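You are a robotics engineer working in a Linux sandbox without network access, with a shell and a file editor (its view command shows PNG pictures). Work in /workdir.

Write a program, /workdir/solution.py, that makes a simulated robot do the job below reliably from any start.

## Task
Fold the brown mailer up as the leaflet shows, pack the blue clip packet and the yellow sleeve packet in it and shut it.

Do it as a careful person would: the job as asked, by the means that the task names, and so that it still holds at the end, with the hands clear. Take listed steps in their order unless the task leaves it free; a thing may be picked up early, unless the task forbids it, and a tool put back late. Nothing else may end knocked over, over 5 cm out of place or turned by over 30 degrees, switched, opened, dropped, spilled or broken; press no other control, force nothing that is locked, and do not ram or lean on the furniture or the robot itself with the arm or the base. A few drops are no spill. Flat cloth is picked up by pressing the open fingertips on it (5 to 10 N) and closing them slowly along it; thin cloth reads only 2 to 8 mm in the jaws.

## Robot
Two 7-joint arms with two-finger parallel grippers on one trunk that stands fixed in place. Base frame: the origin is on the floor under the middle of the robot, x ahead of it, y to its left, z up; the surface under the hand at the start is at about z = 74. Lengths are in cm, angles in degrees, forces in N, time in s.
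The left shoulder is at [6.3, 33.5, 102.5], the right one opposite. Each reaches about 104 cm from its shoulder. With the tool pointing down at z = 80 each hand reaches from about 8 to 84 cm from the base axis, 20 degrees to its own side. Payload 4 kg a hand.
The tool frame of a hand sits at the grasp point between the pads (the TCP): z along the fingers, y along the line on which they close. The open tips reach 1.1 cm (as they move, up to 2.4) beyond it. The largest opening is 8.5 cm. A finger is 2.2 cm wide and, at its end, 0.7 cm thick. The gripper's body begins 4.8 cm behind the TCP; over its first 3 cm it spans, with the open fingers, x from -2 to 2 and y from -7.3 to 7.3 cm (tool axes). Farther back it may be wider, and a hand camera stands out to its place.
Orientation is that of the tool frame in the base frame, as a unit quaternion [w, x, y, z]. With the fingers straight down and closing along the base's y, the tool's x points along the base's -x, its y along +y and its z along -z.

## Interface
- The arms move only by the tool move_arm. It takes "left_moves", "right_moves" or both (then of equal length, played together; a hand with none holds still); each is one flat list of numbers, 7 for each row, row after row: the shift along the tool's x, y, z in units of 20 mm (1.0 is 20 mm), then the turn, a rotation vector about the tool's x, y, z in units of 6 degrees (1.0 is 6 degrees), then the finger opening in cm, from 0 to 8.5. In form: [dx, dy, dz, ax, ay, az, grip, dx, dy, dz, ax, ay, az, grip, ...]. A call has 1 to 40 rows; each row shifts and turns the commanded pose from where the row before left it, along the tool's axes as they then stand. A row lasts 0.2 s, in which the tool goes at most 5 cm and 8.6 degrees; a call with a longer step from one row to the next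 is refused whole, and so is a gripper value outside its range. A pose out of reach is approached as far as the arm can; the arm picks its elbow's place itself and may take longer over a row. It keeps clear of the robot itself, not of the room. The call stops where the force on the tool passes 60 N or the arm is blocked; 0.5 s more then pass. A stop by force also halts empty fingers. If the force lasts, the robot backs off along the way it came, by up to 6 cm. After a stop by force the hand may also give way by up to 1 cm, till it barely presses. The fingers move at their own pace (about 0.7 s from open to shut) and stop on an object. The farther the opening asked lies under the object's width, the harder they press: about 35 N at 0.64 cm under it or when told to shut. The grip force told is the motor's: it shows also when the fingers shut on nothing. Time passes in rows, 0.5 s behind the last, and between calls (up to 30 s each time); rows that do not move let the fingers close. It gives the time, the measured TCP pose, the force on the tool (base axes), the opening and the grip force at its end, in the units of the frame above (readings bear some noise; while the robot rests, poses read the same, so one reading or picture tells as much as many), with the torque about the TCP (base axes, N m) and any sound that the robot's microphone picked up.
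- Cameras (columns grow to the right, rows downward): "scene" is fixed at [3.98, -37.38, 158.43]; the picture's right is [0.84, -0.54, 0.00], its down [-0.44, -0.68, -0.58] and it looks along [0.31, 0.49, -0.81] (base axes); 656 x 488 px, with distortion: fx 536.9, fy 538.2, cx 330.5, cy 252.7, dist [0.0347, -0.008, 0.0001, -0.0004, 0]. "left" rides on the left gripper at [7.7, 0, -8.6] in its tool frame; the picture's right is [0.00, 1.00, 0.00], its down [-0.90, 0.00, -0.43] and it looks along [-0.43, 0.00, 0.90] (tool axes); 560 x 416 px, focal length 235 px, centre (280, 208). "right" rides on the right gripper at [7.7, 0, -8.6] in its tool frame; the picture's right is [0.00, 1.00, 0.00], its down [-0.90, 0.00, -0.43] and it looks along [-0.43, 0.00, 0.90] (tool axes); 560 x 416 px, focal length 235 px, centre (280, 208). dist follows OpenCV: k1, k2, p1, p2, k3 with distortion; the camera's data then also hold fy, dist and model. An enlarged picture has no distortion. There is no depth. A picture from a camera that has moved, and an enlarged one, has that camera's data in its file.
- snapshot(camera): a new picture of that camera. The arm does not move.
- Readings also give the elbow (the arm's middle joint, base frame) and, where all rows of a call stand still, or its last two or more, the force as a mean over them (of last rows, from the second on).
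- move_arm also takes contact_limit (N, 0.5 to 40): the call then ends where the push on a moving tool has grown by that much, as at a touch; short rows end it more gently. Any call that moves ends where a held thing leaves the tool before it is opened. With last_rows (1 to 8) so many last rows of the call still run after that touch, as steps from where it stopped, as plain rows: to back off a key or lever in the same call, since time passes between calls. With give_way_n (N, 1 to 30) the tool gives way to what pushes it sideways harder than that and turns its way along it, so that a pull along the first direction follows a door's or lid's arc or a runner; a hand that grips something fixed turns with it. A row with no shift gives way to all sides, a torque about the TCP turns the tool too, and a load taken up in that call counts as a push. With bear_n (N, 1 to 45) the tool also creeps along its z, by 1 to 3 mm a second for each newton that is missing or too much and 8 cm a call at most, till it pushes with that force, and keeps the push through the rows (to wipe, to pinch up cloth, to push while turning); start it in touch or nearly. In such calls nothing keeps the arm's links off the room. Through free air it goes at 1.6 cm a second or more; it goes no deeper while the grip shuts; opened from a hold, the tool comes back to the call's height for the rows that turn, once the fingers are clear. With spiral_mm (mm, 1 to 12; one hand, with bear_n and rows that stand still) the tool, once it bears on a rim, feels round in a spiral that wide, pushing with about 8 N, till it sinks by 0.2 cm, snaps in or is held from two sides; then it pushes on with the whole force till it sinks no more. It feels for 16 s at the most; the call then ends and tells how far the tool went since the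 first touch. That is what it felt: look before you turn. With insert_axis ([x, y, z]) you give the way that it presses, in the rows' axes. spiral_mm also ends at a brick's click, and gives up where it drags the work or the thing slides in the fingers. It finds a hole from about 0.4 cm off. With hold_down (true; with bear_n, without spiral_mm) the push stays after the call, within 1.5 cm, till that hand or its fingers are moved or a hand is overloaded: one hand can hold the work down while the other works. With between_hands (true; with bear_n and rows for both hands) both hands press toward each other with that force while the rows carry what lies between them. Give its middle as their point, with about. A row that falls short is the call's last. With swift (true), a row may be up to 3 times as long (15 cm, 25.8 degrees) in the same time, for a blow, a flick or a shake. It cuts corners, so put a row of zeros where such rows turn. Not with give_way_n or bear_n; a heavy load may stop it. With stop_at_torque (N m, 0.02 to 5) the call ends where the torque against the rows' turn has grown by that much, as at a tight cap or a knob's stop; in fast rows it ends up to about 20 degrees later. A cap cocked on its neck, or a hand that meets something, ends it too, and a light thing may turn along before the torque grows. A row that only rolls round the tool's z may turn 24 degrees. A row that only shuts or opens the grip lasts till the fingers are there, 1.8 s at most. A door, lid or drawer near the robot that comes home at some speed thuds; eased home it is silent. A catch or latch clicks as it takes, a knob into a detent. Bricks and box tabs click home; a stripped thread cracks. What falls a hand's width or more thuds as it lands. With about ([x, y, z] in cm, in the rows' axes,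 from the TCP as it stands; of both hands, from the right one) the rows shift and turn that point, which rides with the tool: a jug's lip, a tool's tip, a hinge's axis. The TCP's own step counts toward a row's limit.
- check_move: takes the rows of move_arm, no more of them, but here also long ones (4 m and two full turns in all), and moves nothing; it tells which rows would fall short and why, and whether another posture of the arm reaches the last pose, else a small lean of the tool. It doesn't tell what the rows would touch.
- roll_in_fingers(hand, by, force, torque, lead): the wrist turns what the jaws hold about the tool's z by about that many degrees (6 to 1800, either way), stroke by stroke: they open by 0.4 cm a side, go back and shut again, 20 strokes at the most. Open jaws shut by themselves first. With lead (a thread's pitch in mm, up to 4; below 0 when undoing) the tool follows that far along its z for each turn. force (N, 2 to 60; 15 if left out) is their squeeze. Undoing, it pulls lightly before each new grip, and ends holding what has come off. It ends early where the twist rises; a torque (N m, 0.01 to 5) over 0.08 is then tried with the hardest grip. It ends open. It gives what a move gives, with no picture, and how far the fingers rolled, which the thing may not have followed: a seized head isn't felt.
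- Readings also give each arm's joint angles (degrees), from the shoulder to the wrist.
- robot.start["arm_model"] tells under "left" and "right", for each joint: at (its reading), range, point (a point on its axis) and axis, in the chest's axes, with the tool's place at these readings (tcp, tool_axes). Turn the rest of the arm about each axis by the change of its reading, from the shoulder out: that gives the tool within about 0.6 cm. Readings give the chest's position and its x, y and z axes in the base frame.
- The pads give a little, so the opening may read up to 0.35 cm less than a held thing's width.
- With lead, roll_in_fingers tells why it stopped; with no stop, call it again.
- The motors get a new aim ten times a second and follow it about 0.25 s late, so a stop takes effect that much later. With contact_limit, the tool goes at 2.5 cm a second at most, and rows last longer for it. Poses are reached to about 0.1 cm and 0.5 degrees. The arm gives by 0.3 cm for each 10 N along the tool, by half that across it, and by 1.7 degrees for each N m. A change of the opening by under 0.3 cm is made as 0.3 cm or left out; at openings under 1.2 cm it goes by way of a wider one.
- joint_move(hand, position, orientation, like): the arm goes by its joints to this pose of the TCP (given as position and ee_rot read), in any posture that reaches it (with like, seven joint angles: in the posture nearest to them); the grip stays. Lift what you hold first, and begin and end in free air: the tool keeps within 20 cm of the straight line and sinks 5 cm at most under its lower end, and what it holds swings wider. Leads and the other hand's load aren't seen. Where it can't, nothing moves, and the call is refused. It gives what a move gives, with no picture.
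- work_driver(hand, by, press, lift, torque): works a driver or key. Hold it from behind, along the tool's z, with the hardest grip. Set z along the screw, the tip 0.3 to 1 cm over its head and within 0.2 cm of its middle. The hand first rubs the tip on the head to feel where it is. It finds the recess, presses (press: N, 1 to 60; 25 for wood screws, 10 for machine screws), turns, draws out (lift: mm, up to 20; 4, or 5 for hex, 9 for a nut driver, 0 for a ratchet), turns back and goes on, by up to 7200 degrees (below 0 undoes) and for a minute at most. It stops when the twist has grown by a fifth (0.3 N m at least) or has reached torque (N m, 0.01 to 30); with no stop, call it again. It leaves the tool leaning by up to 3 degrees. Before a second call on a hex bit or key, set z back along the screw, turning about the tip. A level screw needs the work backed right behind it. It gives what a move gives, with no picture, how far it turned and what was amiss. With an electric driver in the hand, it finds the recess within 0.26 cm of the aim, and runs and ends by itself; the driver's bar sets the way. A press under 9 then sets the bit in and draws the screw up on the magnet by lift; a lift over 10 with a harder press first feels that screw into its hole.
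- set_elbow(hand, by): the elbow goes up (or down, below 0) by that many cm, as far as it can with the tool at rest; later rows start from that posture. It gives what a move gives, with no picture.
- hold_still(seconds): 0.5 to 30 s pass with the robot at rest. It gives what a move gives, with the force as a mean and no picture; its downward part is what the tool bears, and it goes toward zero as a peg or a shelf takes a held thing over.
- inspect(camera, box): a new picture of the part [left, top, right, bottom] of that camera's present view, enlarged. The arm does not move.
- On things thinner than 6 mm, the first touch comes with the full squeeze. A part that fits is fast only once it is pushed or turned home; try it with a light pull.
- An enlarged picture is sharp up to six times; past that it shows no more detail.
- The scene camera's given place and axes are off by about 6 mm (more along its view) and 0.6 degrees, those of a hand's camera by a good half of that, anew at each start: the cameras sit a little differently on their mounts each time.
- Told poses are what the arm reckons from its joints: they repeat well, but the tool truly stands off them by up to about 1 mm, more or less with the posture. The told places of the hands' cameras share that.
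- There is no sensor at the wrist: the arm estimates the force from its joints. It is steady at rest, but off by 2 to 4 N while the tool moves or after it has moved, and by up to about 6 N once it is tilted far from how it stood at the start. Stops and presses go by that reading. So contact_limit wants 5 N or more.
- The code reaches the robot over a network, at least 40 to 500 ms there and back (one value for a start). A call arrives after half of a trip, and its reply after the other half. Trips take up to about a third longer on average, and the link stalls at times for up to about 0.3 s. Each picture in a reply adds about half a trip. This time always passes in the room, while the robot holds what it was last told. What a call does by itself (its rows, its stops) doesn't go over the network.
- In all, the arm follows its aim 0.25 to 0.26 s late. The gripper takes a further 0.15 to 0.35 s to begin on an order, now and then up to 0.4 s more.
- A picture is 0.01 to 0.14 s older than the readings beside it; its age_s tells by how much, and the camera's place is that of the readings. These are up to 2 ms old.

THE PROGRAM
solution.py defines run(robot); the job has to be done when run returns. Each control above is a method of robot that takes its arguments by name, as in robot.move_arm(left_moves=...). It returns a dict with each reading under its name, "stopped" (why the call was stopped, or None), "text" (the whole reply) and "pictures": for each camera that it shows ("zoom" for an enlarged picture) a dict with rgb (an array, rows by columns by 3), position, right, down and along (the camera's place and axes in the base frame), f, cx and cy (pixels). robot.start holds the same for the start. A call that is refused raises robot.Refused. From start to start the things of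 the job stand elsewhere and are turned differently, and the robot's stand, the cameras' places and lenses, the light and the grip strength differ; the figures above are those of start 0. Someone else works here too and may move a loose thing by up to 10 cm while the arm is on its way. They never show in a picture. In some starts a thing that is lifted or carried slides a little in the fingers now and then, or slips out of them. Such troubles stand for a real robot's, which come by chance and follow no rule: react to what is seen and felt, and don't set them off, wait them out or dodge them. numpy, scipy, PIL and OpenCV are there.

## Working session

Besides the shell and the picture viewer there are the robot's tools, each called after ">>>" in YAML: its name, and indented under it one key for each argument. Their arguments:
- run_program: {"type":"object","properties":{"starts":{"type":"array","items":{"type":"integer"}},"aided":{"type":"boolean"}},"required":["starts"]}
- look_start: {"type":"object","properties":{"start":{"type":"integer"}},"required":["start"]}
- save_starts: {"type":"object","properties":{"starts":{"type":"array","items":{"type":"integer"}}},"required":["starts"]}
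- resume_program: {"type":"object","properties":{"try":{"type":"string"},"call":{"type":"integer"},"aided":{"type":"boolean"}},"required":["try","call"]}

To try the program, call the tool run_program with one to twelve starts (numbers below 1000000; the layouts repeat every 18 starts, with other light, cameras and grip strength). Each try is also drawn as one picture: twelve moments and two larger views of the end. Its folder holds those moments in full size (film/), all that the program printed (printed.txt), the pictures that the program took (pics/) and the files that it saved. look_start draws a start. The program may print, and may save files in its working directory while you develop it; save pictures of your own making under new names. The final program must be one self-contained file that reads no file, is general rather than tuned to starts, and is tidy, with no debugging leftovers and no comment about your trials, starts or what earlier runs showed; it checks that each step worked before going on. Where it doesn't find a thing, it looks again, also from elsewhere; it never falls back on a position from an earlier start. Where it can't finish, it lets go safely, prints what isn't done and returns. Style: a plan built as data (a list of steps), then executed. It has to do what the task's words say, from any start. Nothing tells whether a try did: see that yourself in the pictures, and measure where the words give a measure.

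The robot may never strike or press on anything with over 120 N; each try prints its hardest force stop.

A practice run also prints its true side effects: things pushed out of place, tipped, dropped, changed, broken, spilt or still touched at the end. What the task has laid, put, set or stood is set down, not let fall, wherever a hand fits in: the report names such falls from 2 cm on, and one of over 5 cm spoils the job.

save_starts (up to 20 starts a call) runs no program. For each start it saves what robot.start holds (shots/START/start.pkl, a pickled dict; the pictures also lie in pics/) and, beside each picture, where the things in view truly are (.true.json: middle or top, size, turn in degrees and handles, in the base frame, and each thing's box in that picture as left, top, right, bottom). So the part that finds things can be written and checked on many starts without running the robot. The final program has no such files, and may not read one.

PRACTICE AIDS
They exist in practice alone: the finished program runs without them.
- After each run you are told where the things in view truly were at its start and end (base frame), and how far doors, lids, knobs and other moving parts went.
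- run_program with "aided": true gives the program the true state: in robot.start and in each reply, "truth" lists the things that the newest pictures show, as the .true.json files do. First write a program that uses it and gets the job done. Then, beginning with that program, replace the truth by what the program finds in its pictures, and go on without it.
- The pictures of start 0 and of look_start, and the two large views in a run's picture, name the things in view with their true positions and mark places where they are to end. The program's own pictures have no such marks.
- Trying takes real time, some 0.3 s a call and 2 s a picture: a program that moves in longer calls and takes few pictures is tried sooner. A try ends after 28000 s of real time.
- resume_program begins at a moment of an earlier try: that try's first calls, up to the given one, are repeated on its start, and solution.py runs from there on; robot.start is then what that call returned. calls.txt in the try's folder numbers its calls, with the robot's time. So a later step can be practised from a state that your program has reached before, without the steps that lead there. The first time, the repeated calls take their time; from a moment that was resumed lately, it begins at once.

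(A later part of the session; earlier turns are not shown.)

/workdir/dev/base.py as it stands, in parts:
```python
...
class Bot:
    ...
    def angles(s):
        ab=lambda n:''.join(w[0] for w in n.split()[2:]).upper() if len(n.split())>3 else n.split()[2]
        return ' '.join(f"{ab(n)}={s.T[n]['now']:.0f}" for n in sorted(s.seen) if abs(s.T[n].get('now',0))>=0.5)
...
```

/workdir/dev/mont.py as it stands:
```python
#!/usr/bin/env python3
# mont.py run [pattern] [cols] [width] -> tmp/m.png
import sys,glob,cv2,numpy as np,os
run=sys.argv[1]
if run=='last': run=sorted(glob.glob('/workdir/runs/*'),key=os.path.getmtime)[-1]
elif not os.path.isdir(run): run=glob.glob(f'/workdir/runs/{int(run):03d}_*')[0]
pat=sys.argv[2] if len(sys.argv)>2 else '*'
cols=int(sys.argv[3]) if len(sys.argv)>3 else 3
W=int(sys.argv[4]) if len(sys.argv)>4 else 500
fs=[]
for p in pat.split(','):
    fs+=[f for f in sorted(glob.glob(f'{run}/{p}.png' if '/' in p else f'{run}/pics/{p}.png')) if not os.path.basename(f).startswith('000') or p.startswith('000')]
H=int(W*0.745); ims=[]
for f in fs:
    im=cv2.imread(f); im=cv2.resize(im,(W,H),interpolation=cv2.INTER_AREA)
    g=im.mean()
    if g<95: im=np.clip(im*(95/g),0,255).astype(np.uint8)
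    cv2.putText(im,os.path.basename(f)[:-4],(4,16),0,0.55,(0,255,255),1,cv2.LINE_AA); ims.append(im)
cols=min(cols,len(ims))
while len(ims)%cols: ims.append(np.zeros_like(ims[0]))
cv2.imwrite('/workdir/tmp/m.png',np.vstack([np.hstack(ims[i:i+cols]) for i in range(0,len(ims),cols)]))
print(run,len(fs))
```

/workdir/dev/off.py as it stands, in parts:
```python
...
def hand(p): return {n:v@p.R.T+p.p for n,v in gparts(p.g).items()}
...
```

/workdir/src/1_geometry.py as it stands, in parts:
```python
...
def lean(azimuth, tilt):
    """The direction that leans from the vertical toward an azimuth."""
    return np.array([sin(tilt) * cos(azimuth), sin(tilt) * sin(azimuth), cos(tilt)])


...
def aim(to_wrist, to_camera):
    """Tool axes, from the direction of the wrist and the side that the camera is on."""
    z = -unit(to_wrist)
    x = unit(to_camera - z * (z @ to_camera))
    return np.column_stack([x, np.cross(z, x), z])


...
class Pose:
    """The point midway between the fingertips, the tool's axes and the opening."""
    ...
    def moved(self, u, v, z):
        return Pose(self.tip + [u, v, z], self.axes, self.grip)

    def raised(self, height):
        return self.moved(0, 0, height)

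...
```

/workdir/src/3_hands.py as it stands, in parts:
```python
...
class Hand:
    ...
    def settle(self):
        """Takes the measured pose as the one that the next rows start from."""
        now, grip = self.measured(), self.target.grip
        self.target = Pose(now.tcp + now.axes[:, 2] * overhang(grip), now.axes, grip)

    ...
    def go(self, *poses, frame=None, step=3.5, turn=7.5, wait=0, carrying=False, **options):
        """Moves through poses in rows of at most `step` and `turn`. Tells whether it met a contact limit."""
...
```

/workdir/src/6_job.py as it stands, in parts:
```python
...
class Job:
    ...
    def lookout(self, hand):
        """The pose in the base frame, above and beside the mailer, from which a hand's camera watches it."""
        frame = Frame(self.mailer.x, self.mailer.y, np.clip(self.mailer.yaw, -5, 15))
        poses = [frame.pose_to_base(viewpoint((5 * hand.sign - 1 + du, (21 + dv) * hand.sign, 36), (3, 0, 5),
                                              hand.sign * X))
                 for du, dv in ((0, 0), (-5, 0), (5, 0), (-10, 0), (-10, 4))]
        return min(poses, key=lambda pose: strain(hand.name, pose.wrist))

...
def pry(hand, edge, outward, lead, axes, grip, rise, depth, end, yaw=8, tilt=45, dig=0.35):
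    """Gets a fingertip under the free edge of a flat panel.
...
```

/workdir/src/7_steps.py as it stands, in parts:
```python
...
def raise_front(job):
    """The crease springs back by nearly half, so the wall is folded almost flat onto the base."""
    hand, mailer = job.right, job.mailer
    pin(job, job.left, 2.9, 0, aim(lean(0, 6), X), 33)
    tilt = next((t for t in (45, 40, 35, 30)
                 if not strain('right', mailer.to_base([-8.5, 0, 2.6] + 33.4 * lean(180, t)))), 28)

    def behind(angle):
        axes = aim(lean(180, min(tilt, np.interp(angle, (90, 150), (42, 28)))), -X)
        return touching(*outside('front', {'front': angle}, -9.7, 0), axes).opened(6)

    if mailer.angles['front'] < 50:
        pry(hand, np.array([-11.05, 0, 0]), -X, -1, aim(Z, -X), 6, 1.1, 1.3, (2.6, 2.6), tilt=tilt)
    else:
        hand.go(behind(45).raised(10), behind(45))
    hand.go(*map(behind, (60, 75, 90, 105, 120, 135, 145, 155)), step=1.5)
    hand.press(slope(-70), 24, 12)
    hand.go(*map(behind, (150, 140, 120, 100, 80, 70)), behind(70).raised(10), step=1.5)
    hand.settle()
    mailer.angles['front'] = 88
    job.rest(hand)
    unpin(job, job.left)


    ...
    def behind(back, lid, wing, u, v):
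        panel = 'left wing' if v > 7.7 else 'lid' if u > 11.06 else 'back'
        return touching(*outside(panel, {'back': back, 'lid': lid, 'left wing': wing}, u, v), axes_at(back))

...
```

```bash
def shut(job):
    """Swings the lid over by its flap, tucks the flap in behind the front wall and presses the lid home."""
    hand, mailer = job.right, job.mailer
    pin_left_wall(job)
    hinge = mailer.lid_hinge - 0.5 * Y

    def axes_at(angle, aside):
        return aim(slope(angle) * cos(aside) - Y * sin(aside), Y)

    def on_flap(lid, flap):
        normal = slope(lid + flap - 90)
        return hinge + 9.96 * slope(lid) + 3.25 * slope(lid + flap) + normal * CARD / 2, normal

    def pushing(lid, flap, aside):
        return touching(*on_flap(lid, flap), axes_at(100, aside), 4.6, finger=-1)

    def spanning(lid, flap, tool):
        """One fingertip bends the flap while the other one rests on the lid."""
        point, normal = on_flap(lid, flap)[0], slope(lid - 90)
        grip = (0.2 - (point - hinge) @ normal) / (slope(tool - 90) @ normal)
        return placing(-Y * grip / 2, point, axes_at(tool, 3), grip)

    def on_lid(lid, along, tool, grip):
        return placing(Y * grip / 2, hinge + along * slope(lid) + 0.2 * slope(lid - 90), axes_at(tool, 3), grip)

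    lid, flap = mailer.lid_slope, mailer.angles['flap']
    behind = pushing(lid, flap, 20).moved(*1.5 * on_flap(lid, flap)[1])
    hand.go(Pose((5, -12, 26), behind.axes, behind.grip), behind.raised(5), behind, wait=1)
    hand.settle()
    hand.go(*[pushing(*stage) for stage in ((60, 62, 20), (80, 70, 18), (100, 72, 15), (118, 74, 10), (130, 82, 5))
              if stage[0] > lid], step=1, turn=5)
    for stage in ((133, 100, 101), (133, 121, 104), (142, 120, 108), (150, 117, 112), (157, 112, 113)):
        hand.go(spanning(*stage), step=0.7, turn=4)
    for stage in ((158, 5.8, 108, 6), (163, 6.2, 97, 8), (172, 6.5, 90, OPEN), (184, 6.5, 86, OPEN)):
        hand.go(on_lid(*stage), step=1, turn=5)
    job.link.call('hold_still', seconds=10)
    hand.go(hand.pose.raised(1), step=0.5)
    hand.go(hand.pose.raised(9))
    mailer.angles.update(lid=91, flap=88)
    job.rest(hand)
    unpin(job, job.left)
E
cat > src/8_plan.py <<'E'


# ---------------------------------------------------------------------------------------------------
# The plan

Step = namedtuple('Step', 'name act done creases tries', defaults=((), 3))


def achieved(what):
    return lambda job: what in job.achieved


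def has_room(room):
    return lambda job: job.site.suits(room, job.mailer)


def folded_to(ranges):
    return lambda job: all(low <= job.mailer.angles[crease] <= high for crease, (low, high) in ranges.items())


def folding(name, act, ranges, also=(), tries=3):
    """A step that is done once the creases are seen within their ranges."""
    return Step(name, act, folded_to(ranges), (*ranges, *also), tries)


def walls_are_ready(job):
    return 'walls righted' in job.achieved or min(job.mailer.angles[wall] for wall in ('front', 'back')) >= 85


def build_plan():
    plan = [
        Step('find the blank', find_blank, achieved('blank')),
        Step('find the packets', find_board, achieved('board')),
        Step('lay the blank straight', slide_blank, has_room(ROOM_FOR_WALLS), tries=5),
        Step('adjust the cameras', calibrate, achieved('cameras')),
        folding('raise the front wall', raise_front, {'front': (76, 100)}),
        folding('raise the back wall', raise_back, {'back': (76, 100)}, also=('lid', 'left wing'), tries=4),
        Step('make room for the sides', partial(move_mailer, room=ROOM_FOR_SIDES), has_room(ROOM_FOR_SIDES)),
    ]
    plan += [folding(f'fold the {side} ears in', partial(fold_ears, side=side),
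                     {f'{side} {wall} ear': (80, 125) for wall in ('front', 'back')}) for side in SIDES]
    plan += [Step('set the walls upright', right_walls, walls_are_ready)]
    plan += [folding(f'roll the {side} side in', partial(roll_side, side=side),
                     {f'{side} outer': (84, 96), f'{side} top': (70, 110), f'{side} inner': (70, 110)})
             for side in SIDES]
    plan += [
        Step('make room for the lid', partial(move_mailer, room=ROOM_FOR_LID), has_room(ROOM_FOR_LID)),
        folding('fold the left wing', partial(fold_wing, side='left'), {'left wing': (90, 125)}),
        folding('fold the flap', fold_flap, {'flap': (40, 80)}),
        folding('fold the right wing', partial(fold_wing, side='right'), {'right wing': (90, 125)}),
    ]
    plan += [Step(f'pack the {colour} packet', partial(pack, colour=colour), achieved(colour), tries=5)
             for colour in PACKETS]
    plan += [folding('shut the lid', shut, {'lid': (86, 100)}, also=('flap',))]
    return plan


def carry_out(job, step):
    """Does a step until the cameras show it done. Tells whether they do."""
    for _ in range(step.tries):
        if step.done(job):
            return True
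        try:
            step.act(job)
        except Mishap as mishap:
            print(f'Could not {step.name} this time: {mishap}')
            job.withdraw()
        job.eyes.track(job.hands.values(), step.creases)
    return step.done(job)


def run(robot):
    job, plan = Job(robot), build_plan()
    for index, step in enumerate(plan):
        try:
            done = carry_out(job, step)
        except Mishap as mishap:
            print(f'Could not {step.name}: {mishap}')
            done = False
        if not done:
            job.withdraw()
            print('Not done: ' + '; '.join(left.name for left in plan[index:]))
            return
    print('The mailer is folded, packed and shut.')
E
cat > src/4_eyes.py <<'E'


class Eyes:
    def __init__(self, link, hands, mailer):
        self.link, self.hands, self.mailer = link, hands, mailer
E
cat > dev/overlay.py <<'E'


# ===== development overlay =====
import pickle, base64, json
np.set_printoptions(precision=2, suppress=True, linewidth=170)
TN={'front':'front wall','back':'back wall','lid':'lid','flap':'tuck flap'}
for _s in SIDES:
    for _a,_b in (('front ear','front ear'),('back ear','back ear'),('wing','lid wing'),('outer','outer wall'),('top','wall top'),('inner','inner wall')): TN[f'{_s} {_a}']=f'{_s} {_b}'
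def _ab(n): return n[:2].upper() if ' ' not in n else ''.join(w[0] for w in n.split())
def _f(v,n=1): return '('+','.join(f'{x:.{n}f}' for x in v)+')'
class DEV: n=0; T={}; seen={}; log=None; job=None; step=''; shots=[]; k=0
def _truth(r):
    t=r.get('truth') if hasattr(r,'get') else None
    if t:
        DEV.seen={x['name']:x for x in (t['things'] if isinstance(t,dict) else t)}; DEV.T.update(DEV.seen)
def _angles(T): return {c:T['brown mailer '+n]['now'] for c,n in TN.items() if 'brown mailer '+n in T}
def _astr(a): return ' '.join(f'{_ab(c)}={v:.0f}' for c,v in a.items() if abs(v)>=1.5)
def _frame(T,angles):
    A=[];B=[]; F=folded(angles)
    for c in CREASES:
        n='brown mailer '+TN[c]
        if n in T and (c in('front','back') or 'outer' in c or (c in ('lid','flap') and abs(angles['back'])<2) or (c[-3:] in('top','ner') and abs(angles[c.split()[0]+' outer'])<2)):
            R,t=F[PANELS[c].parent]; A.append((R@[*PANELS[c].hinge,.14]+t)[:2]); B.append(T[n]['pivot'][:2])
    m=T.get('brown mailer')
    if m: A.append([0,0]); B.append(m['centre'][:2])
    if not A: return None
    A=np.array(A,float);B=np.array(B,float); a=A-A.mean(0); b=B-B.mean(0)
    ys=[np.degrees(np.arctan2(T[n]['axis'][1]*s,T[n]['axis'][0]*s)) for n,s in(('brown mailer left outer wall',1),('brown mailer right outer wall',-1)) if n in T]
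    ys+=[np.degrees(np.arctan2(-T[n]['axis'][0]*s,T[n]['axis'][1]*s)) for n,s in(('brown mailer front wall',1),('brown mailer back wall',-1)) if n in T]
    w=(a*a).sum(); y0=np.mean(ys) if ys else wrapped(m['yaw']+90,180) if m else 0
    yaw=np.degrees(np.arctan2((a[:,0]*b[:,1]-a[:,1]*b[:,0]).sum()+100*sin(y0),(a*b).sum()+100*cos(y0)))
    o=B.mean(0)-rot(Z,yaw)[:2,:2]@A.mean(0); return Frame(o[0],o[1],yaw)
_call=Link.call
def _logged(self,control,**k):
    DEV.n+=1; r=_call(self,control,**k); _truth(r); job=DEV.job; m=job.mailer
    o=f"{DEV.n} {control[:4]} t{self.readings['time']:.0f}"
    for h in job.hands.values():
        if h.name+'_moves' in k or k.get('hand')==h.name:
            p=m.pose_from_base(h.measured()); o+=f" {h.name[0]}{len(k.get(h.name+'_moves',[]))//7} {_f(p.tip,2)} F{_f(m.axes.T@h.reading('force'),0)} w{h.reading('grip_width'):.1f}/{h.reading('grip_force'):.0f} q{_f(h.reading('joint angles')[3::2]+h.reading('joint angles')[6:],0)}"
    if control=='move_arm' and DEV.seen:
        t=DEV.seen.get('brown mailer')
        if t: o+=f" M{_f(m.from_base(np.array(t['centre']))[:2])}y{wrapped(t['yaw']+90-m.yaw,180):.0f}"+(f"t{t['tilt']}" if t['tilt'] else '')
        o+=' '+_astr(_angles(DEV.seen))
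    odd=[l for l in r.get('text','').split('\n') if l and not l.startswith(('time','left_','right_','chest','left joints','right joints','stops so far'))]
    if control not in('snapshot','inspect'): o+=(' STOP '+r['stopped'][:110] if r.get('stopped') else ' NOTE '+' / '.join(odd)[:200] if odd else '')
    DEV.log.write(o+'\n'); DEV.log.flush()
    for name,pic in (r.get('pictures') or {}).items():
        DEV.shots.append(dict(n=DEV.n,cam=k.get('camera'),pic={a:b for a,b in pic.items() if a!='rgb'},truth=DEV.seen,step=DEV.step,
            hands={s:(lambda p:(p.tip,p.axes,p.grip))(h.measured()) for s,h in job.hands.items()},belief=(m.x,m.y,m.yaw,dict(m.angles))))
        cv2.imwrite(f'shot_{DEV.n:03d}.png',pic['rgb'][...,::-1])
    return r
Link.call=_logged
class TrueEyes:
    def __init__(s,link,hands,mailer): s.link,s.hands,s.mailer=link,hands,mailer; s.mounts={}
    def adopt(s,T):
        s.mailer.angles.update(_angles(T)); f=_frame(T,s.mailer.angles)
        if f: s.mailer.put_at(f)
    def search(s): s.adopt(DEV.T)
    def track(s,hands,creases=()):
        T={}
        for h in hands: s.link.call('snapshot',camera=h.name); T.update(DEV.seen)
        s.adopt(T)
    def packet(s,c):
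        t=DEV.T['blue clip packet' if c=='blue' else 'yellow sleeve packet']; return Frame(*t['centre'][:2],t['yaw'],t['foot_top_z'][0])
    def survey_board(s):
        h=s.hands['right']; b=DEV.T['spares work board']['centre']
        h.go(viewpoint(np.array([b[0]-6,b[1]-3,TABLE+32]),np.array([b[0],b[1],TABLE]),-X),frame=BASE,wait=1); s.link.call('snapshot',camera='right')
        t=DEV.T['spares work board']; return Frame(*t['centre'][:2],t['yaw']),{c:s.packet(c) for c in PACKETS}
    def find_packet(s,c,h,near): s.link.call('snapshot',camera=h.name); return s.packet(c)
    def calibrate(s,rest):
        for side,views in (('left',(((7,14,32),(7,2,0),Y),((9,4,33),(7,0,0),-Y))),('right',(((3,-6,32),(7,0,0),Y),((8,-14,32),(8,0,0),X)))):
            h=s.hands[side]
            for eye,t,c in views:
                h.go(viewpoint(np.array(eye,float),t,c),wait=1); s.link.call('snapshot',camera=side)
                if side=='left': rest(h)
            if side=='right': h.go(viewpoint(np.array((3,-10,32.)),(7,0,0),Y)); rest(h)
if CONFIG.get('truth'): Eyes=TrueEyes
def _state(job,i):
    m=job.mailer; fr=lambda f:f and (f.x,f.y,f.yaw,f.z)
    return dict(i=i,n=DEV.n,m=(m.x,m.y,m.yaw,dict(m.angles)),site=(job.site.near,job.site.far,fr(job.site.board)),packets={c:fr(p) for c,p in job.packets.items()},ach=set(job.achieved),
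        grips={s:h.target.grip for s,h in job.hands.items()},T=DEV.T,eyes={k:v for k,v in vars(job.eyes).items() if k in('mounts','tints')})
def _restore(job,s):
    m=job.mailer; m.x,m.y,m.yaw,m.angles=s['m']; job.site.near,job.site.far,b=s['site']; job.site.board=b and Frame(*b)
    job.packets={c:Frame(*p) for c,p in s['packets'].items()}; job.achieved=s['ach']; DEV.T=s['T']; DEV.n=s['n']; vars(job.eyes).update(s['eyes'])
    return s['i']
_carry=carry_out; _plan=build_plan; _Job=Job
def Job(robot):
    DEV.log=open('log.txt','w'); job=DEV.job=_Job(robot); DEV.i=0
    if CONFIG.get('state'): DEV.i=_restore(job,pickle.loads(base64.b64decode(CONFIG['state'])))
    _truth(robot.start); return job
def build_plan(): return _plan()[DEV.i:CONFIG.get('until')]
def carry_out(job,step):
    pickle.dump(_state(job,DEV.i),open(f'state_{DEV.i:02d}.pkl','wb')); DEV.step=step.name; DEV.log.write(f'## {DEV.i} {step.name} @{DEV.n}\n'); n0=DEV.n; tries=[0]
    def act(j): tries[0]+=1; DEV.log.write(f'# try {tries[0]} at {_f([j.mailer.x,j.mailer.y,j.mailer.yaw])} {_astr(j.mailer.angles)}\n'); step.act(j)
    try: ok=_carry(job,step._replace(act=act,tries=min(step.tries,CONFIG.get('tries',9))))
    finally: pickle.dump(DEV.shots,open('shots.pkl','wb'))
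    m=job.mailer; DEV.log.write(f"= {DEV.i} {step.name} @{n0} x{tries[0]} {'ok' if ok else 'FAILED'} t{job.link.readings['time']:.0f} {_f([m.x,m.y,m.yaw])} {_astr(m.angles)}\n"); DEV.log.flush(); DEV.i+=1
    if ok: pickle.dump(_state(job,DEV.i),open(f'state_{DEV.i:02d}.pkl','wb'))
    return ok
E
cat > build.py <<'E'
#!/usr/bin/env python3
# build.py final | [truth] [until=N] [tries=N] [from=RUN:STEP]
import sys,glob,base64,pickle,py_compile
src=''.join(open(f).read() for f in sorted(glob.glob('/workdir/src/*.py')))
if sys.argv[1:]!=['final']:
    C={}
    for a in sys.argv[1:]:
        k,_,v=a.partition('=')
        if k=='from':
            r,i=v.split(':'); d=glob.glob(f'/workdir/runs/{int(r):03d}_*')[0]; raw=open(f'{d}/state_{int(i):02d}.pkl','rb').read()
            C['state']=base64.b64encode(raw).decode(); print('resume',d.split('/')[-1],'call',pickle.loads(raw)['n'])
        else: C[k]=int(v) if v else True
    src+=f'\nCONFIG={C!r}\n'+open('/workdir/dev/overlay.py').read()
open('/workdir/solution.py','w').write(src); py_compile.compile('/workdir/solution.py',doraise=True)
E
chmod +x build.py; ./build.py truth tries=2; ls runs/052_start10 runs/052_start10/pics; cat runs/052_start10/calls.txt | sed -n '183,190p'; python3 - <<'E'
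import sys,json,glob,time; sys.path.insert(0,'/workdir')
from solution import *
for i in range(18):
    T={}
    for f in glob.glob(f'/workdir/shots/{i}/pics/*.true.json'):
        for t in json.load(open(f))['things']: T[t['name']]=t
    m=T['brown mailer']; b=T['spares work board']; f=Frame(*m['centre'][:2],m['yaw']+90); s=Site(); s.include(f); s.board=Frame(*b['centre'][:2],b['yaw'])
    o=f'{i:2d} {f.x:.0f},{f.y:.0f},{f.yaw:.0f} [{s.near:.0f},{s.far:.0f}]'; t=time.time()
    for room in (ROOM_FOR_WALLS,ROOM_FOR_SIDES,ROOM_FOR_LID):
        h=s.hindrance(room,f)
        if s.suits(room,f): o+=f' | stay h{h:.1f}'
        else:
            g=s.best_place(room,f); r=s.route(room,f,g); o+=f' | h{h:.1f}->{g.x:.0f},{g.y:.0f},{g.yaw:.0f} h{s.hindrance(room,g):.1f} bow{r[3].y-(f.y+g.y)/2:.0f}'; f=g
    print(o,'%.1fs'%(time.time()-t))
E
```

```text
runs/052_start10:
calls.txt
film
film.png
pics
printed.txt
solution.py

runs/052_start10/pics:
231_scene.json
231_scene.png
247_zoom.json
247_zoom.png
258_left.json
258_left.png
183 422.8 s move_arm
184 429.5 s hold_still
185 433.7 s move_arm
186 433.9 s snapshot
187 438.4 s move_arm
188 439.8 s move_arm
189 441.6 s move_arm
190 443.3 s move_arm
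 0 30,20,11 [17,57] | h2.7->30,18,18 h0.0 bow0 | h11.3->39,26,6 h0.0 bow0 | stay h1.5 1.3s
 1 39,21,-10 [27,66] | h9.8->39,16,10 h0.0 bow0 | h4.4->44,18,6 h0.0 bow0 | stay h0.0 1.0s
 2 39,18,-27 [24,64] | h21.7->37,14,6 h0.0 bow0 | h9.7->43,20,6 h0.0 bow0 | stay h0.0 1.1s
 3 32,15,30 [18,58] | stay h0.0 | h24.4->39,26,6 h0.0 bow0 | stay h1.1 0.8s
 4 40,23,36 [24,65] | stay h0.0 | h28.3->40,24,6 h0.0 bow0 | stay h0.0 0.5s
 5 38,7,29 [24,64] | stay h0.0 | h22.5->44,18,6 h0.0 bow0 | stay h0.0 0.6s
 6 41,18,22 [27,67] | stay h0.0 | h15.0->41,24,6 h0.0 bow0 | stay h0.4 0.5s
 7 59,17,-28 [44,85] | h36.0->57,18,22 h0.0 bow0 | h12.9->54,18,2 h0.0 bow0 | h3.4->54,8,6 h0.0 bow0 1.7s
 8 41,21,30 [26,66] | stay h0.0 | h19.2->42,22,6 h0.0 bow0 | stay h0.0 0.5s
 9 38,26,2 [27,65] | h9.4->38,18,18 h0.0 bow0 | h8.0->42,20,6 h0.0 bow0 | stay h0.0 0.9s
10 39,19,-1 [28,65] | h4.1->39,18,18 h0.0 bow0 | h7.7->43,20,6 h0.0 bow0 | stay h0.0 1.0s
11 47,21,-3 [36,73] | h3.6->47,26,18 h0.0 bow0 | h3.0->45,26,2 h0.0 bow0 | h4.1->45,18,6 h0.0 bow0 1.4s
12 36,19,6 [24,63] | h2.7->37,16,14 h0.0 bow0 | h8.0->43,20,6 h0.0 bow0 | stay h0.0 0.9s
13 46,17,20 [32,73] | stay h0.0 | h7.3->46,16,6 h0.0 bow0 | stay h0.0 0.5s
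14 48,9,-20 [35,75] | h15.4->47,12,6 h0.0 bow0 | stay h0.0 | stay h0.0 0.6s
15 37,17,32 [22,62] | stay h0.0 | h20.7->42,22,6 h0.0 bow0 | stay h0.0 0.5s
16 39,23,-24 [25,66] | h21.3->39,18,14 h0.0 bow0 | h5.7->42,20,6 h0.0 bow0 | stay h0.0 1.2s
17 32,18,-29 [18,58] | h25.6->32,16,14 h0.0 bow0 | h12.9->39,26,6 h0.0 bow0 | stay h1.2 1.4s
```

>>> run_program:
  starts: [10]
  aided: true

```text
start 10: the program ran to its end; ended at 100 s after 57 calls; force stops 0; side effects: none; picture: runs/054_start10/film.png
truly, at the start (base frame, cm): brown mailer middle [39.0, 18.6, 74.1], turned -91.0 degrees; blue clip packet middle [45.9, -17.6, 76.2], turned -109.0 degrees; brown mailer inside top [39.4, 18.6, 74.3], turned -91.0 degrees; yellow sleeve packet middle [37.4, -14.7, 76.2], turned -109.0 degrees; brown mailer left lid wing middle [55.2, 28.3, 74.1], turned to 0.0 degrees (shut 90.0, open 0.0); brown mailer left back ear middle [47.1, 29.3, 74.1], turned to 0.0 degrees (shut 90.0, open 0.0); spares work board middle [40.7, -15.8, 74.7], turned -109.0 degrees; brown mailer left wall top middle [39.2, 33.7, 74.1], turned to -0.0 degrees (shut 90.0, open 0.0); brown mailer left inner wall middle [39.3, 36.9, 74.1], turned to -0.0 degrees (shut 90.0, open 0.0); brown mailer left outer wall middle [39.2, 30.4, 74.1], turned to -0.0 degrees (shut 90.0, open 0.0); brown mailer lid middle [55.1, 18.4, 74.1], turned to -0.0 degrees (shut 90.0, open 0.0); brown mailer back wall middle [47.2, 18.5, 74.1], turned to -0.0 degrees (shut 90.0, open 0.0); brown mailer tuck flap middle [62.7, 18.3, 74.1], turned to -0.0 degrees (shut 90.0, open 0.0); brown mailer left front ear middle [31.2, 29.5, 74.1], turned to -0.0 degrees (shut 90.0, open 0.0); brown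 mailer right inner wall middle [38.8, 0.4, 74.1], turned to -0.0 degrees (shut 90.0, open 0.0); brown mailer right wall top middle [38.8, 3.6, 74.1], turned to -0.0 degrees (shut 90.0, open 0.0)
truly, at the end (base frame, cm): brown mailer middle [39.5, 18.3, 74.2], turned -80.0 degrees; blue clip packet middle [45.9, -17.6, 76.2], turned -109.0 degrees; brown mailer inside top [39.9, 18.4, 74.3], turned -80.0 degrees; yellow sleeve packet middle [37.4, -14.7, 76.2], turned -109.0 degrees; brown mailer left wall top middle [37.0, 33.2, 74.2], turned to 0.0 degrees (shut 90.0, open 0.0); brown mailer left inner wall middle [36.5, 36.3, 74.2], turned to 0.0 degrees (shut 90.0, open 0.0); brown mailer left outer wall middle [37.5, 29.9, 74.2], turned to 0.0 degrees (shut 90.0, open 0.0); brown mailer left front ear middle [29.9, 27.6, 74.2], turned to 0.0 degrees (shut 90.0, open 0.0); brown mailer right wall top middle [42.0, 3.4, 74.2], turned to -0.2 degrees (shut 90.0, open 0.0); brown mailer right inner wall middle [42.5, 0.3, 74.2], turned to 0.2 degrees (shut 90.0, open 0.0); brown mailer right outer wall middle [41.5, 6.7, 74.2], turned to 0.0 degrees (shut 90.0, open 0.0); brown mailer left back ear middle [45.6, 30.2, 74.2], turned to 0.0 degrees (shut 90.0, open 0.0); brown mailer right back ear middle [49.1, 9.0, 74.2], turned to 0.0 degrees (shut 90.0, open 0.0); brown mailer right front ear middle [33.4, 6.4, 74.2], turned to 0.0 degrees (shut 90.0, open 0.0); brown mailer front wall middle [31.5, 17.0, 74.2], turned to 0.1 degrees (shut 90.0, open 0.0); brown mailer right lid wing middle [57.0, 11.2, 74.2], turned to 0.0 degrees (shut 90.0, open 0.0)
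truly, parts that move: brown mailer left lid wing turns from 90 (shut) to 0 (open) degrees: 0 at the start, 0 to 0 on the way, 0 at the end; brown mailer left back ear turns from 90 (shut) to 0 (open) degrees: 0 at the start, 0 to 0 on the way, 0 at the end; brown mailer left wall top turns from 90 (shut) to 0 (open) degrees: -0 at the start, -0 to -0 on the way, 0 at the end; brown mailer left inner wall turns from 90 (shut) to 0 (open) degrees: -0 at the start, -0 to -0 on the way, 0 at the end; brown mailer left outer wall turns from 90 (shut) to 0 (open) degrees: -0 at the start, -0 to -0 on the way, 0 at the end; brown mailer lid turns from 90 (shut) to 0 (open) degrees: -0 at the start, -0 to -0 on the way, -0 at the end; brown mailer back wall turns from 90 (shut) to 0 (open) degrees: -0 at the start, -0 to 0.1 on the way, 0 at the end; brown mailer tuck flap turns from 90 (shut) to 0 (open) degrees: -0 at the start, -0 to -0 on the way, 0 at the end
Could not raise the front wall this time: the right hand stopped: it fell short
Could not raise the front wall this time: the right hand stopped: it fell short
Not done: raise the front wall; raise the back wall; make room for the sides; fold the left ears in; fold the right ears in; set the walls upright; roll the left side in; roll the right side in; make room for the lid; fold the left wing; fold the flap; fold the right wing; pack the blue packet; pack the yellow packet; shut the lid
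```

```bash
cd /workdir; cut -c1-260 runs/054_start10/log.txt | head -62
```

```text
## 0 find the blank @0
# try 1 at (0.0,0.0,0.0) 
1 join t6 l0 (-2.18,15.02,27.13) F(0,-3,1) w8.5/0 q(113,66,30)
2 join t9 r0 (2.28,-15.86,28.38) F(0,-0,1) w8.5/0 q(103,43,116)
3 move t10 l2 (-2.20,14.99,27.13) F(-0,-4,2) w8.5/0 q(113,66,30) M(-0.0,-0.0)y-0 
4 move t11 r2 (2.28,-15.85,28.39) F(0,-0,1) w8.5/0 q(103,43,116) M(-0.0,-0.0)y-0 
5 snap t11
6 snap t11
7 snap t11
8 snap t11
= 0 find the blank @0 x1 ok t11 (39.0,18.6,-0.8) 
## 1 find the packets @8
# try 1 at (39.0,18.6,-0.8) 
9 move t15 r8 (3.85,-36.45,22.31) F(-0,1,1) w8.5/0 q(103,67,125) M(-0.0,-0.0)y-0 
10 snap t15
11 move t18 r8 (2.31,-15.75,28.38) F(0,-0,0) w8.5/0 q(103,42,115) M(-0.0,-0.0)y-0 
12 snap t18
13 snap t18
= 1 find the packets @8 x1 ok t18 (39.0,18.6,-0.8) 
## 2 lay the blank straight @13
# try 1 at (39.0,18.6,-0.8) 
14 move t23 r15 (-0.11,-18.14,0.55) F(-0,1,2) w6.9/0 q(102,37,21) M(-0.0,-0.0)y-0 
15 move t25 r3 (-0.06,-18.11,0.29) F(-1,-2,11) w6.8/3 q(102,37,21) M(0.1,0.1)y-0 
16 move t27 r8 (5.31,-17.58,0.26) F(-5,-1,10) w6.9/4 q(92,45,42) M(0.4,-0.3)y10 
17 move t29 r3 (-0.16,-18.05,7.71) F(0,1,0) w6.8/0 q(90,53,45) M(0.7,0.1)y-9 
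18 move t33 r14 (1.33,-16.15,27.86) F(-0,-0,0) w8.5/0 q(90,56,134) M(0.7,0.1)y-9 
19 move t35 l4 (-1.37,15.05,27.10) F(0,-2,1) w8.5/0 q(126,77,50) M(0.7,0.1)y-9 
20 snap t35
21 snap t35
= 2 lay the blank straight @13 x1 ok t35 (39.5,18.3,9.5) 
## 3 adjust the cameras @21
# try 1 at (39.5,18.3,9.5) 
22 move t39 l13 (6.89,4.61,23.81) F(0,-3,1) w8.5/0 q(100,101,-48) M(0.0,-0.0)y-1 
23 snap t39
24 move t43 l14 (-2.24,14.93,27.17) F(1,-1,0) w8.5/0 q(121,82,56) M(0.0,-0.0)y-1 
25 move t46 l14 (8.26,8.55,21.41) F(1,-2,0) w8.5/0 q(100,76,119) M(0.0,-0.0)y-1 
26 snap t46
27 move t50 l14 (-2.21,15.04,27.09) F(0,-3,1) w8.5/0 q(121,82,56) M(0.0,-0.0)y-1 
28 move t54 r14 (4.36,-9.77,20.35) F(-0,0,1) w8.5/0 q(87,46,47) M(0.0,-0.0)y-1 
29 snap t54
30 move t58 r14 (2.03,-9.54,22.12) F(0,1,0) w8.5/0 q(96,39,-28) M(0.0,-0.0)y-1 
31 snap t58
32 move t62 r13 (4.45,-12.32,19.93) F(-1,2,1) w8.5/0 q(94,39,56) M(0.0,-0.0)y-1 
33 move t65 r13 (2.33,-15.76,28.40) F(-0,-0,1) w8.5/0 q(92,54,127) M(0.0,-0.0)y-1 
34 snap t65
35 snap t65
= 3 adjust the cameras @21 x1 ok t65 (39.5,18.3,9.5) 
## 4 raise the front wall @35
# try 1 at (39.5,18.3,9.5) 
36 move t69 l11 (2.88,0.10,0.58) F(-0,-1,1) w8.5/0 q(111,62,29) M(0.0,-0.0)y-1 
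37 move t70 l3 (2.90,0.02,0.30) F(-7,2,29) w8.6/1 q(111,62,30) M(0.0,-0.0)y-1 
38 snap t70
39 move t73 r13 (-1.78,-11.73,22.71) F(-0,0,2) w7.7/0 q(97,50,115) M(0.0,-0.0)y-0  NOTE right hand out of reach, approached as far as the arm can: row 3 (row 3: the arm would meet the other arm; short by 1.4 cm and 2.0 degrees)
40 move t75 r4 (2.28,-15.75,28.37) F(-0,2,2) w8.5/0 q(92,54,127) M(0.0,-0.0)y-0 
41 move t76 l3 (2.93,0.01,0.29) F(-8,2,34) w8.6/2 q(111,62,30) M(0.0,-0.0)y1 
42 move t79 l11 (4.11,0.02,20.63) F(-1,-3,-0) w8.5/0 q(96,84,15) M(0.0,-0.0)y-0 
43 move t81 l7 (-2.14,15.01,27.22) F(0,-2,0) w8.5/0 q(121,82,56) M(0.0,-0.0)y-0 
44 snap t81
45 snap t81
# try 2 at (39.5,18.3,9.5) 
46 move t85 l11 (2.83,0.02,0.49) F(-2,-2,-0) w8.5/0 q(110,63,29) M(0.0,0.0)y-0 
47 move t86 l3 (2.83,-0.01,0.31) F(-7,0,30) w8.6/1 q(111,62,30) M(0.0,0.0)y1 
```

```bash
cd /workdir; python3 - <<'E'
p='src/7_steps.py'; s=open(p).read()
s=s.replace("""    if mailer.angles['front'] < 50:
        pry(""","""    aside = Pose((-13, -16, 16), aim(lean(-120, 15), -X), 6)
    hand.go(aside)
    if mailer.angles['front'] < 50:
        pry(""")
s=s.replace("behind(70).raised(10), step=1.5)\n    hand.settle()","behind(70).moved(-4, 0, 8), step=1.5)\n    hand.settle()\n    hand.go(aside)")
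open(p,'w').write(s)
p='src/6_job.py'; s=open(p).read()
s=s.replace("(21 + dv)","(23 + dv)")
open(p,'w').write(s)
E
./build.py truth tries=2 from=54:4
```

```text
resume 054_start10 call 35
```

>>> resume_program:
  try: "054_start10"
  call: 35
  aided: true

```text
start 10: the program ran to its end; ended at 108 s after 28 calls; force stops 0; side effects: none; picture: runs/055_start10/film.png
truly, at the start (base frame, cm): brown mailer middle [39.0, 18.6, 74.1], turned -91.0 degrees; blue clip packet middle [45.9, -17.6, 76.2], turned -109.0 degrees; brown mailer inside top [39.4, 18.6, 74.3], turned -91.0 degrees; yellow sleeve packet middle [37.4, -14.7, 76.2], turned -109.0 degrees; brown mailer left lid wing middle [55.2, 28.3, 74.1], turned to 0.0 degrees (shut 90.0, open 0.0); brown mailer left back ear middle [47.1, 29.3, 74.1], turned to 0.0 degrees (shut 90.0, open 0.0); spares work board middle [40.7, -15.8, 74.7], turned -109.0 degrees; brown mailer left wall top middle [39.2, 33.7, 74.1], turned to -0.0 degrees (shut 90.0, open 0.0); brown mailer left inner wall middle [39.3, 36.9, 74.1], turned to -0.0 degrees (shut 90.0, open 0.0); brown mailer left outer wall middle [39.2, 30.4, 74.1], turned to -0.0 degrees (shut 90.0, open 0.0); brown mailer lid middle [55.1, 18.4, 74.1], turned to -0.0 degrees (shut 90.0, open 0.0); brown mailer back wall middle [47.2, 18.5, 74.1], turned to -0.0 degrees (shut 90.0, open 0.0); brown mailer tuck flap middle [62.7, 18.3, 74.1], turned to -0.0 degrees (shut 90.0, open 0.0); brown mailer left front ear middle [31.2, 29.5, 74.1], turned to -0.0 degrees (shut 90.0, open 0.0); brown mailer right inner wall middle [38.8, 0.4, 74.1], turned to -0.0 degrees (shut 90.0, open 0.0); brown mailer right wall top middle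 [38.8, 3.6, 74.1], turned to -0.0 degrees (shut 90.0, open 0.0)
truly, at the end (base frame, cm): brown mailer middle [39.5, 18.3, 74.2], turned -80.0 degrees; blue clip packet middle [45.9, -17.6, 76.2], turned -109.0 degrees; brown mailer inside top [39.9, 18.4, 74.3], turned -80.0 degrees; yellow sleeve packet middle [37.4, -14.7, 76.2], turned -109.0 degrees; brown mailer left inner wall middle [36.5, 36.3, 74.2], turned to -0.0 degrees (shut 90.0, open 0.0); brown mailer left wall top middle [37.0, 33.2, 74.2], turned to 0.0 degrees (shut 90.0, open 0.0); brown mailer left outer wall middle [37.6, 29.9, 74.2], turned to 0.0 degrees (shut 90.0, open 0.0); brown mailer right inner wall middle [42.6, 0.3, 74.2], turned to 0.2 degrees (shut 90.0, open 0.0); brown mailer left front ear middle [29.9, 27.6, 74.2], turned to 0.0 degrees (shut 90.0, open 0.0); brown mailer right wall top middle [42.0, 3.4, 74.2], turned to -0.2 degrees (shut 90.0, open 0.0); brown mailer right outer wall middle [41.5, 6.7, 74.2], turned to 0.0 degrees (shut 90.0, open 0.0); brown mailer left back ear middle [45.6, 30.2, 74.2], turned to 0.0 degrees (shut 90.0, open 0.0); brown mailer right back ear middle [49.2, 9.0, 74.2], turned to 0.0 degrees (shut 90.0, open 0.0); brown mailer right front ear middle [33.5, 6.4, 74.2], turned to 0.0 degrees (shut 90.0, open 0.0); spares work board middle [40.7, -15.8, 74.7], turned -109.0 degrees; brown mailer right lid wing middle [57.0, 11.3, 74.2], turned to 0.0 degrees (shut 90.0, open 0.0)
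truly, parts that move: brown mailer left lid wing turns from 90 (shut) to 0 (open) degrees: 0 at the start, 0 to 0 on the way, 0 at the end; brown mailer left back ear turns from 90 (shut) to 0 (open) degrees: 0 at the start, 0 to 0 on the way, 0 at the end; brown mailer left wall top turns from 90 (shut) to 0 (open) degrees: -0 at the start, -0 to -0 on the way, 0 at the end; brown mailer left inner wall turns from 90 (shut) to 0 (open) degrees: -0 at the start, -0 to -0 on the way, -0 at the end; brown mailer left outer wall turns from 90 (shut) to 0 (open) degrees: -0 at the start, -0 to -0 on the way, 0 at the end; brown mailer lid turns from 90 (shut) to 0 (open) degrees: -0 at the start, -0 to -0 on the way, -0 at the end; brown mailer back wall turns from 90 (shut) to 0 (open) degrees: -0 at the start, -0 to 0.1 on the way, 0 at the end; brown mailer tuck flap turns from 90 (shut) to 0 (open) degrees: -0 at the start, -0 to -0 on the way, 0 at the end
Could not raise the front wall this time: the right hand stopped: it fell short
While drawing back: the right hand stopped: it fell short
Could not raise the front wall this time: the right hand stopped: it fell short
While drawing back: the right hand stopped: it fell short
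Not done: raise the front wall; raise the back wall; make room for the sides; fold the left ears in; fold the right ears in; set the walls upright; roll the left side in; roll the right side in; make room for the lid; fold the left wing; fold the flap; fold the right wing; pack the blue packet; pack the yellow packet; shut the lid
```

```bash
cd /workdir; grep "^=\|STOP\|NOTE" runs/055_start10/log.txt | cut -c1-330
```

```text
39 move t74 r6 (-12.47,-16.01,16.53) F(-0,-0,1) w6.0/0 q(118,52,84) M(0.0,-0.0)y-0  NOTE right hand out of reach, approached as far as the arm can: row 6 (row 6: the arm would meet the other arm; short by 0.8 cm and 1.0 degrees)
40 move t75 r9 (-12.47,-16.01,16.52) F(-0,-0,1) w6.0/0 q(118,52,84) M(0.0,-0.0)y-0  NOTE right hand out of reach, approached as far as the arm can: row 1 (row 1: the arm would meet the other arm; short by 3.2 cm and 3.0 degrees)
41 move t76 r3 (-12.50,-16.07,16.96) F(-1,-0,1) w7.5/0 q(118,52,84) M(0.0,-0.0)y-0  NOTE right hand out of reach, approached as far as the arm can: row 1 (row 1: the arm would meet the other arm; short by 0.4 cm and 0.0 degrees)
42 move t77 r6 (-12.81,-16.64,18.83) F(-0,1,-0) w7.5/0 q(117,54,86) M(0.0,-0.0)y1  NOTE right hand out of reach, approached as far as the arm can: row 2 (row 2: the arm would meet the other arm; short by 2.0 cm and 0.0 degrees)
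51 move t91 r1 (-12.96,-16.20,17.04) F(-0,-0,1) w6.0/0 q(118,53,84) M(-0.0,0.0)y1  NOTE right hand out of reach, approached as far as the arm can: row 1 (row 1: the arm would meet the other arm; short by 1.1 cm and 0.0 degrees)
52 move t92 r9 (-12.95,-16.20,17.06) F(-0,0,1) w6.0/0 q(118,53,84) M(-0.0,0.0)y1  NOTE right hand out of reach, approached as far as the arm can: row 1 (row 1: the arm would meet the other arm; short by 3.2 cm and 3.0 degrees)
53 move t94 r3 (-12.96,-16.33,17.49) F(-0,0,1) w7.5/0 q(118,53,84) M(-0.0,0.0)y1  NOTE right hand out of reach, approached as far as the arm can: row 1 (row 1: the arm would meet the other arm; short by 0.4 cm and 0.0 degrees)
54 move t94 r6 (-13.15,-16.60,18.84) F(-1,1,0) w7.5/0 q(117,54,86) M(-0.0,0.0)y1  NOTE right hand out of reach, approached as far as the arm can: row 1 (row 1: the arm would meet the other arm; short by 0.6 cm and 0.0 degrees)
= 4 raise the front wall @35 x2 FAILED t101 (39.5,18.3,9.6) 
```

```bash
cd /workdir; python3 dev/mont.py 55 'film/0[2-7]*' 3 500; ls runs/055_start10/film; sed -n 1,8p runs/055_start10/log.txt | cut -c1-200
```

```text
/workdir/runs/055_start10 6
00_0s.png
01_12s.png
02_18s.png
03_29s.png
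04_43s.png
05_50s.png
06_65s.png
07_70s.png
08_82s.png
09_94s.png
10_99s.png
11_108s.png
## 4 raise the front wall @35
# try 1 at (39.5,18.3,9.5) 
36 move t69 l11 (2.81,0.11,0.57) F(-0,-1,1) w8.5/0 q(111,62,29) M(0.0,-0.0)y-1 
37 move t70 l3 (2.83,0.03,0.30) F(-8,1,30) w8.6/2 q(111,62,30) M(0.0,-0.0)y-1 
38 snap t70
39 move t74 r6 (-12.47,-16.01,16.53) F(-0,-0,1) w6.0/0 q(118,52,84) M(0.0,-0.0)y-0  NOTE right hand out of reach, approached as far as the arm can: row 6 (row 6: the arm would meet the other arm; shor
40 move t75 r9 (-12.47,-16.01,16.52) F(-0,-0,1) w6.0/0 q(118,52,84) M(0.0,-0.0)y-0  NOTE right hand out of reach, approached as far as the arm can: row 1 (row 1: the arm would meet the other arm; shor
41 move t76 r3 (-12.50,-16.07,16.96) F(-1,-0,1) w7.5/0 q(118,52,84) M(0.0,-0.0)y-0  NOTE right hand out of reach, approached as far as the arm can: row 1 (row 1: the arm would meet the other arm; shor
```

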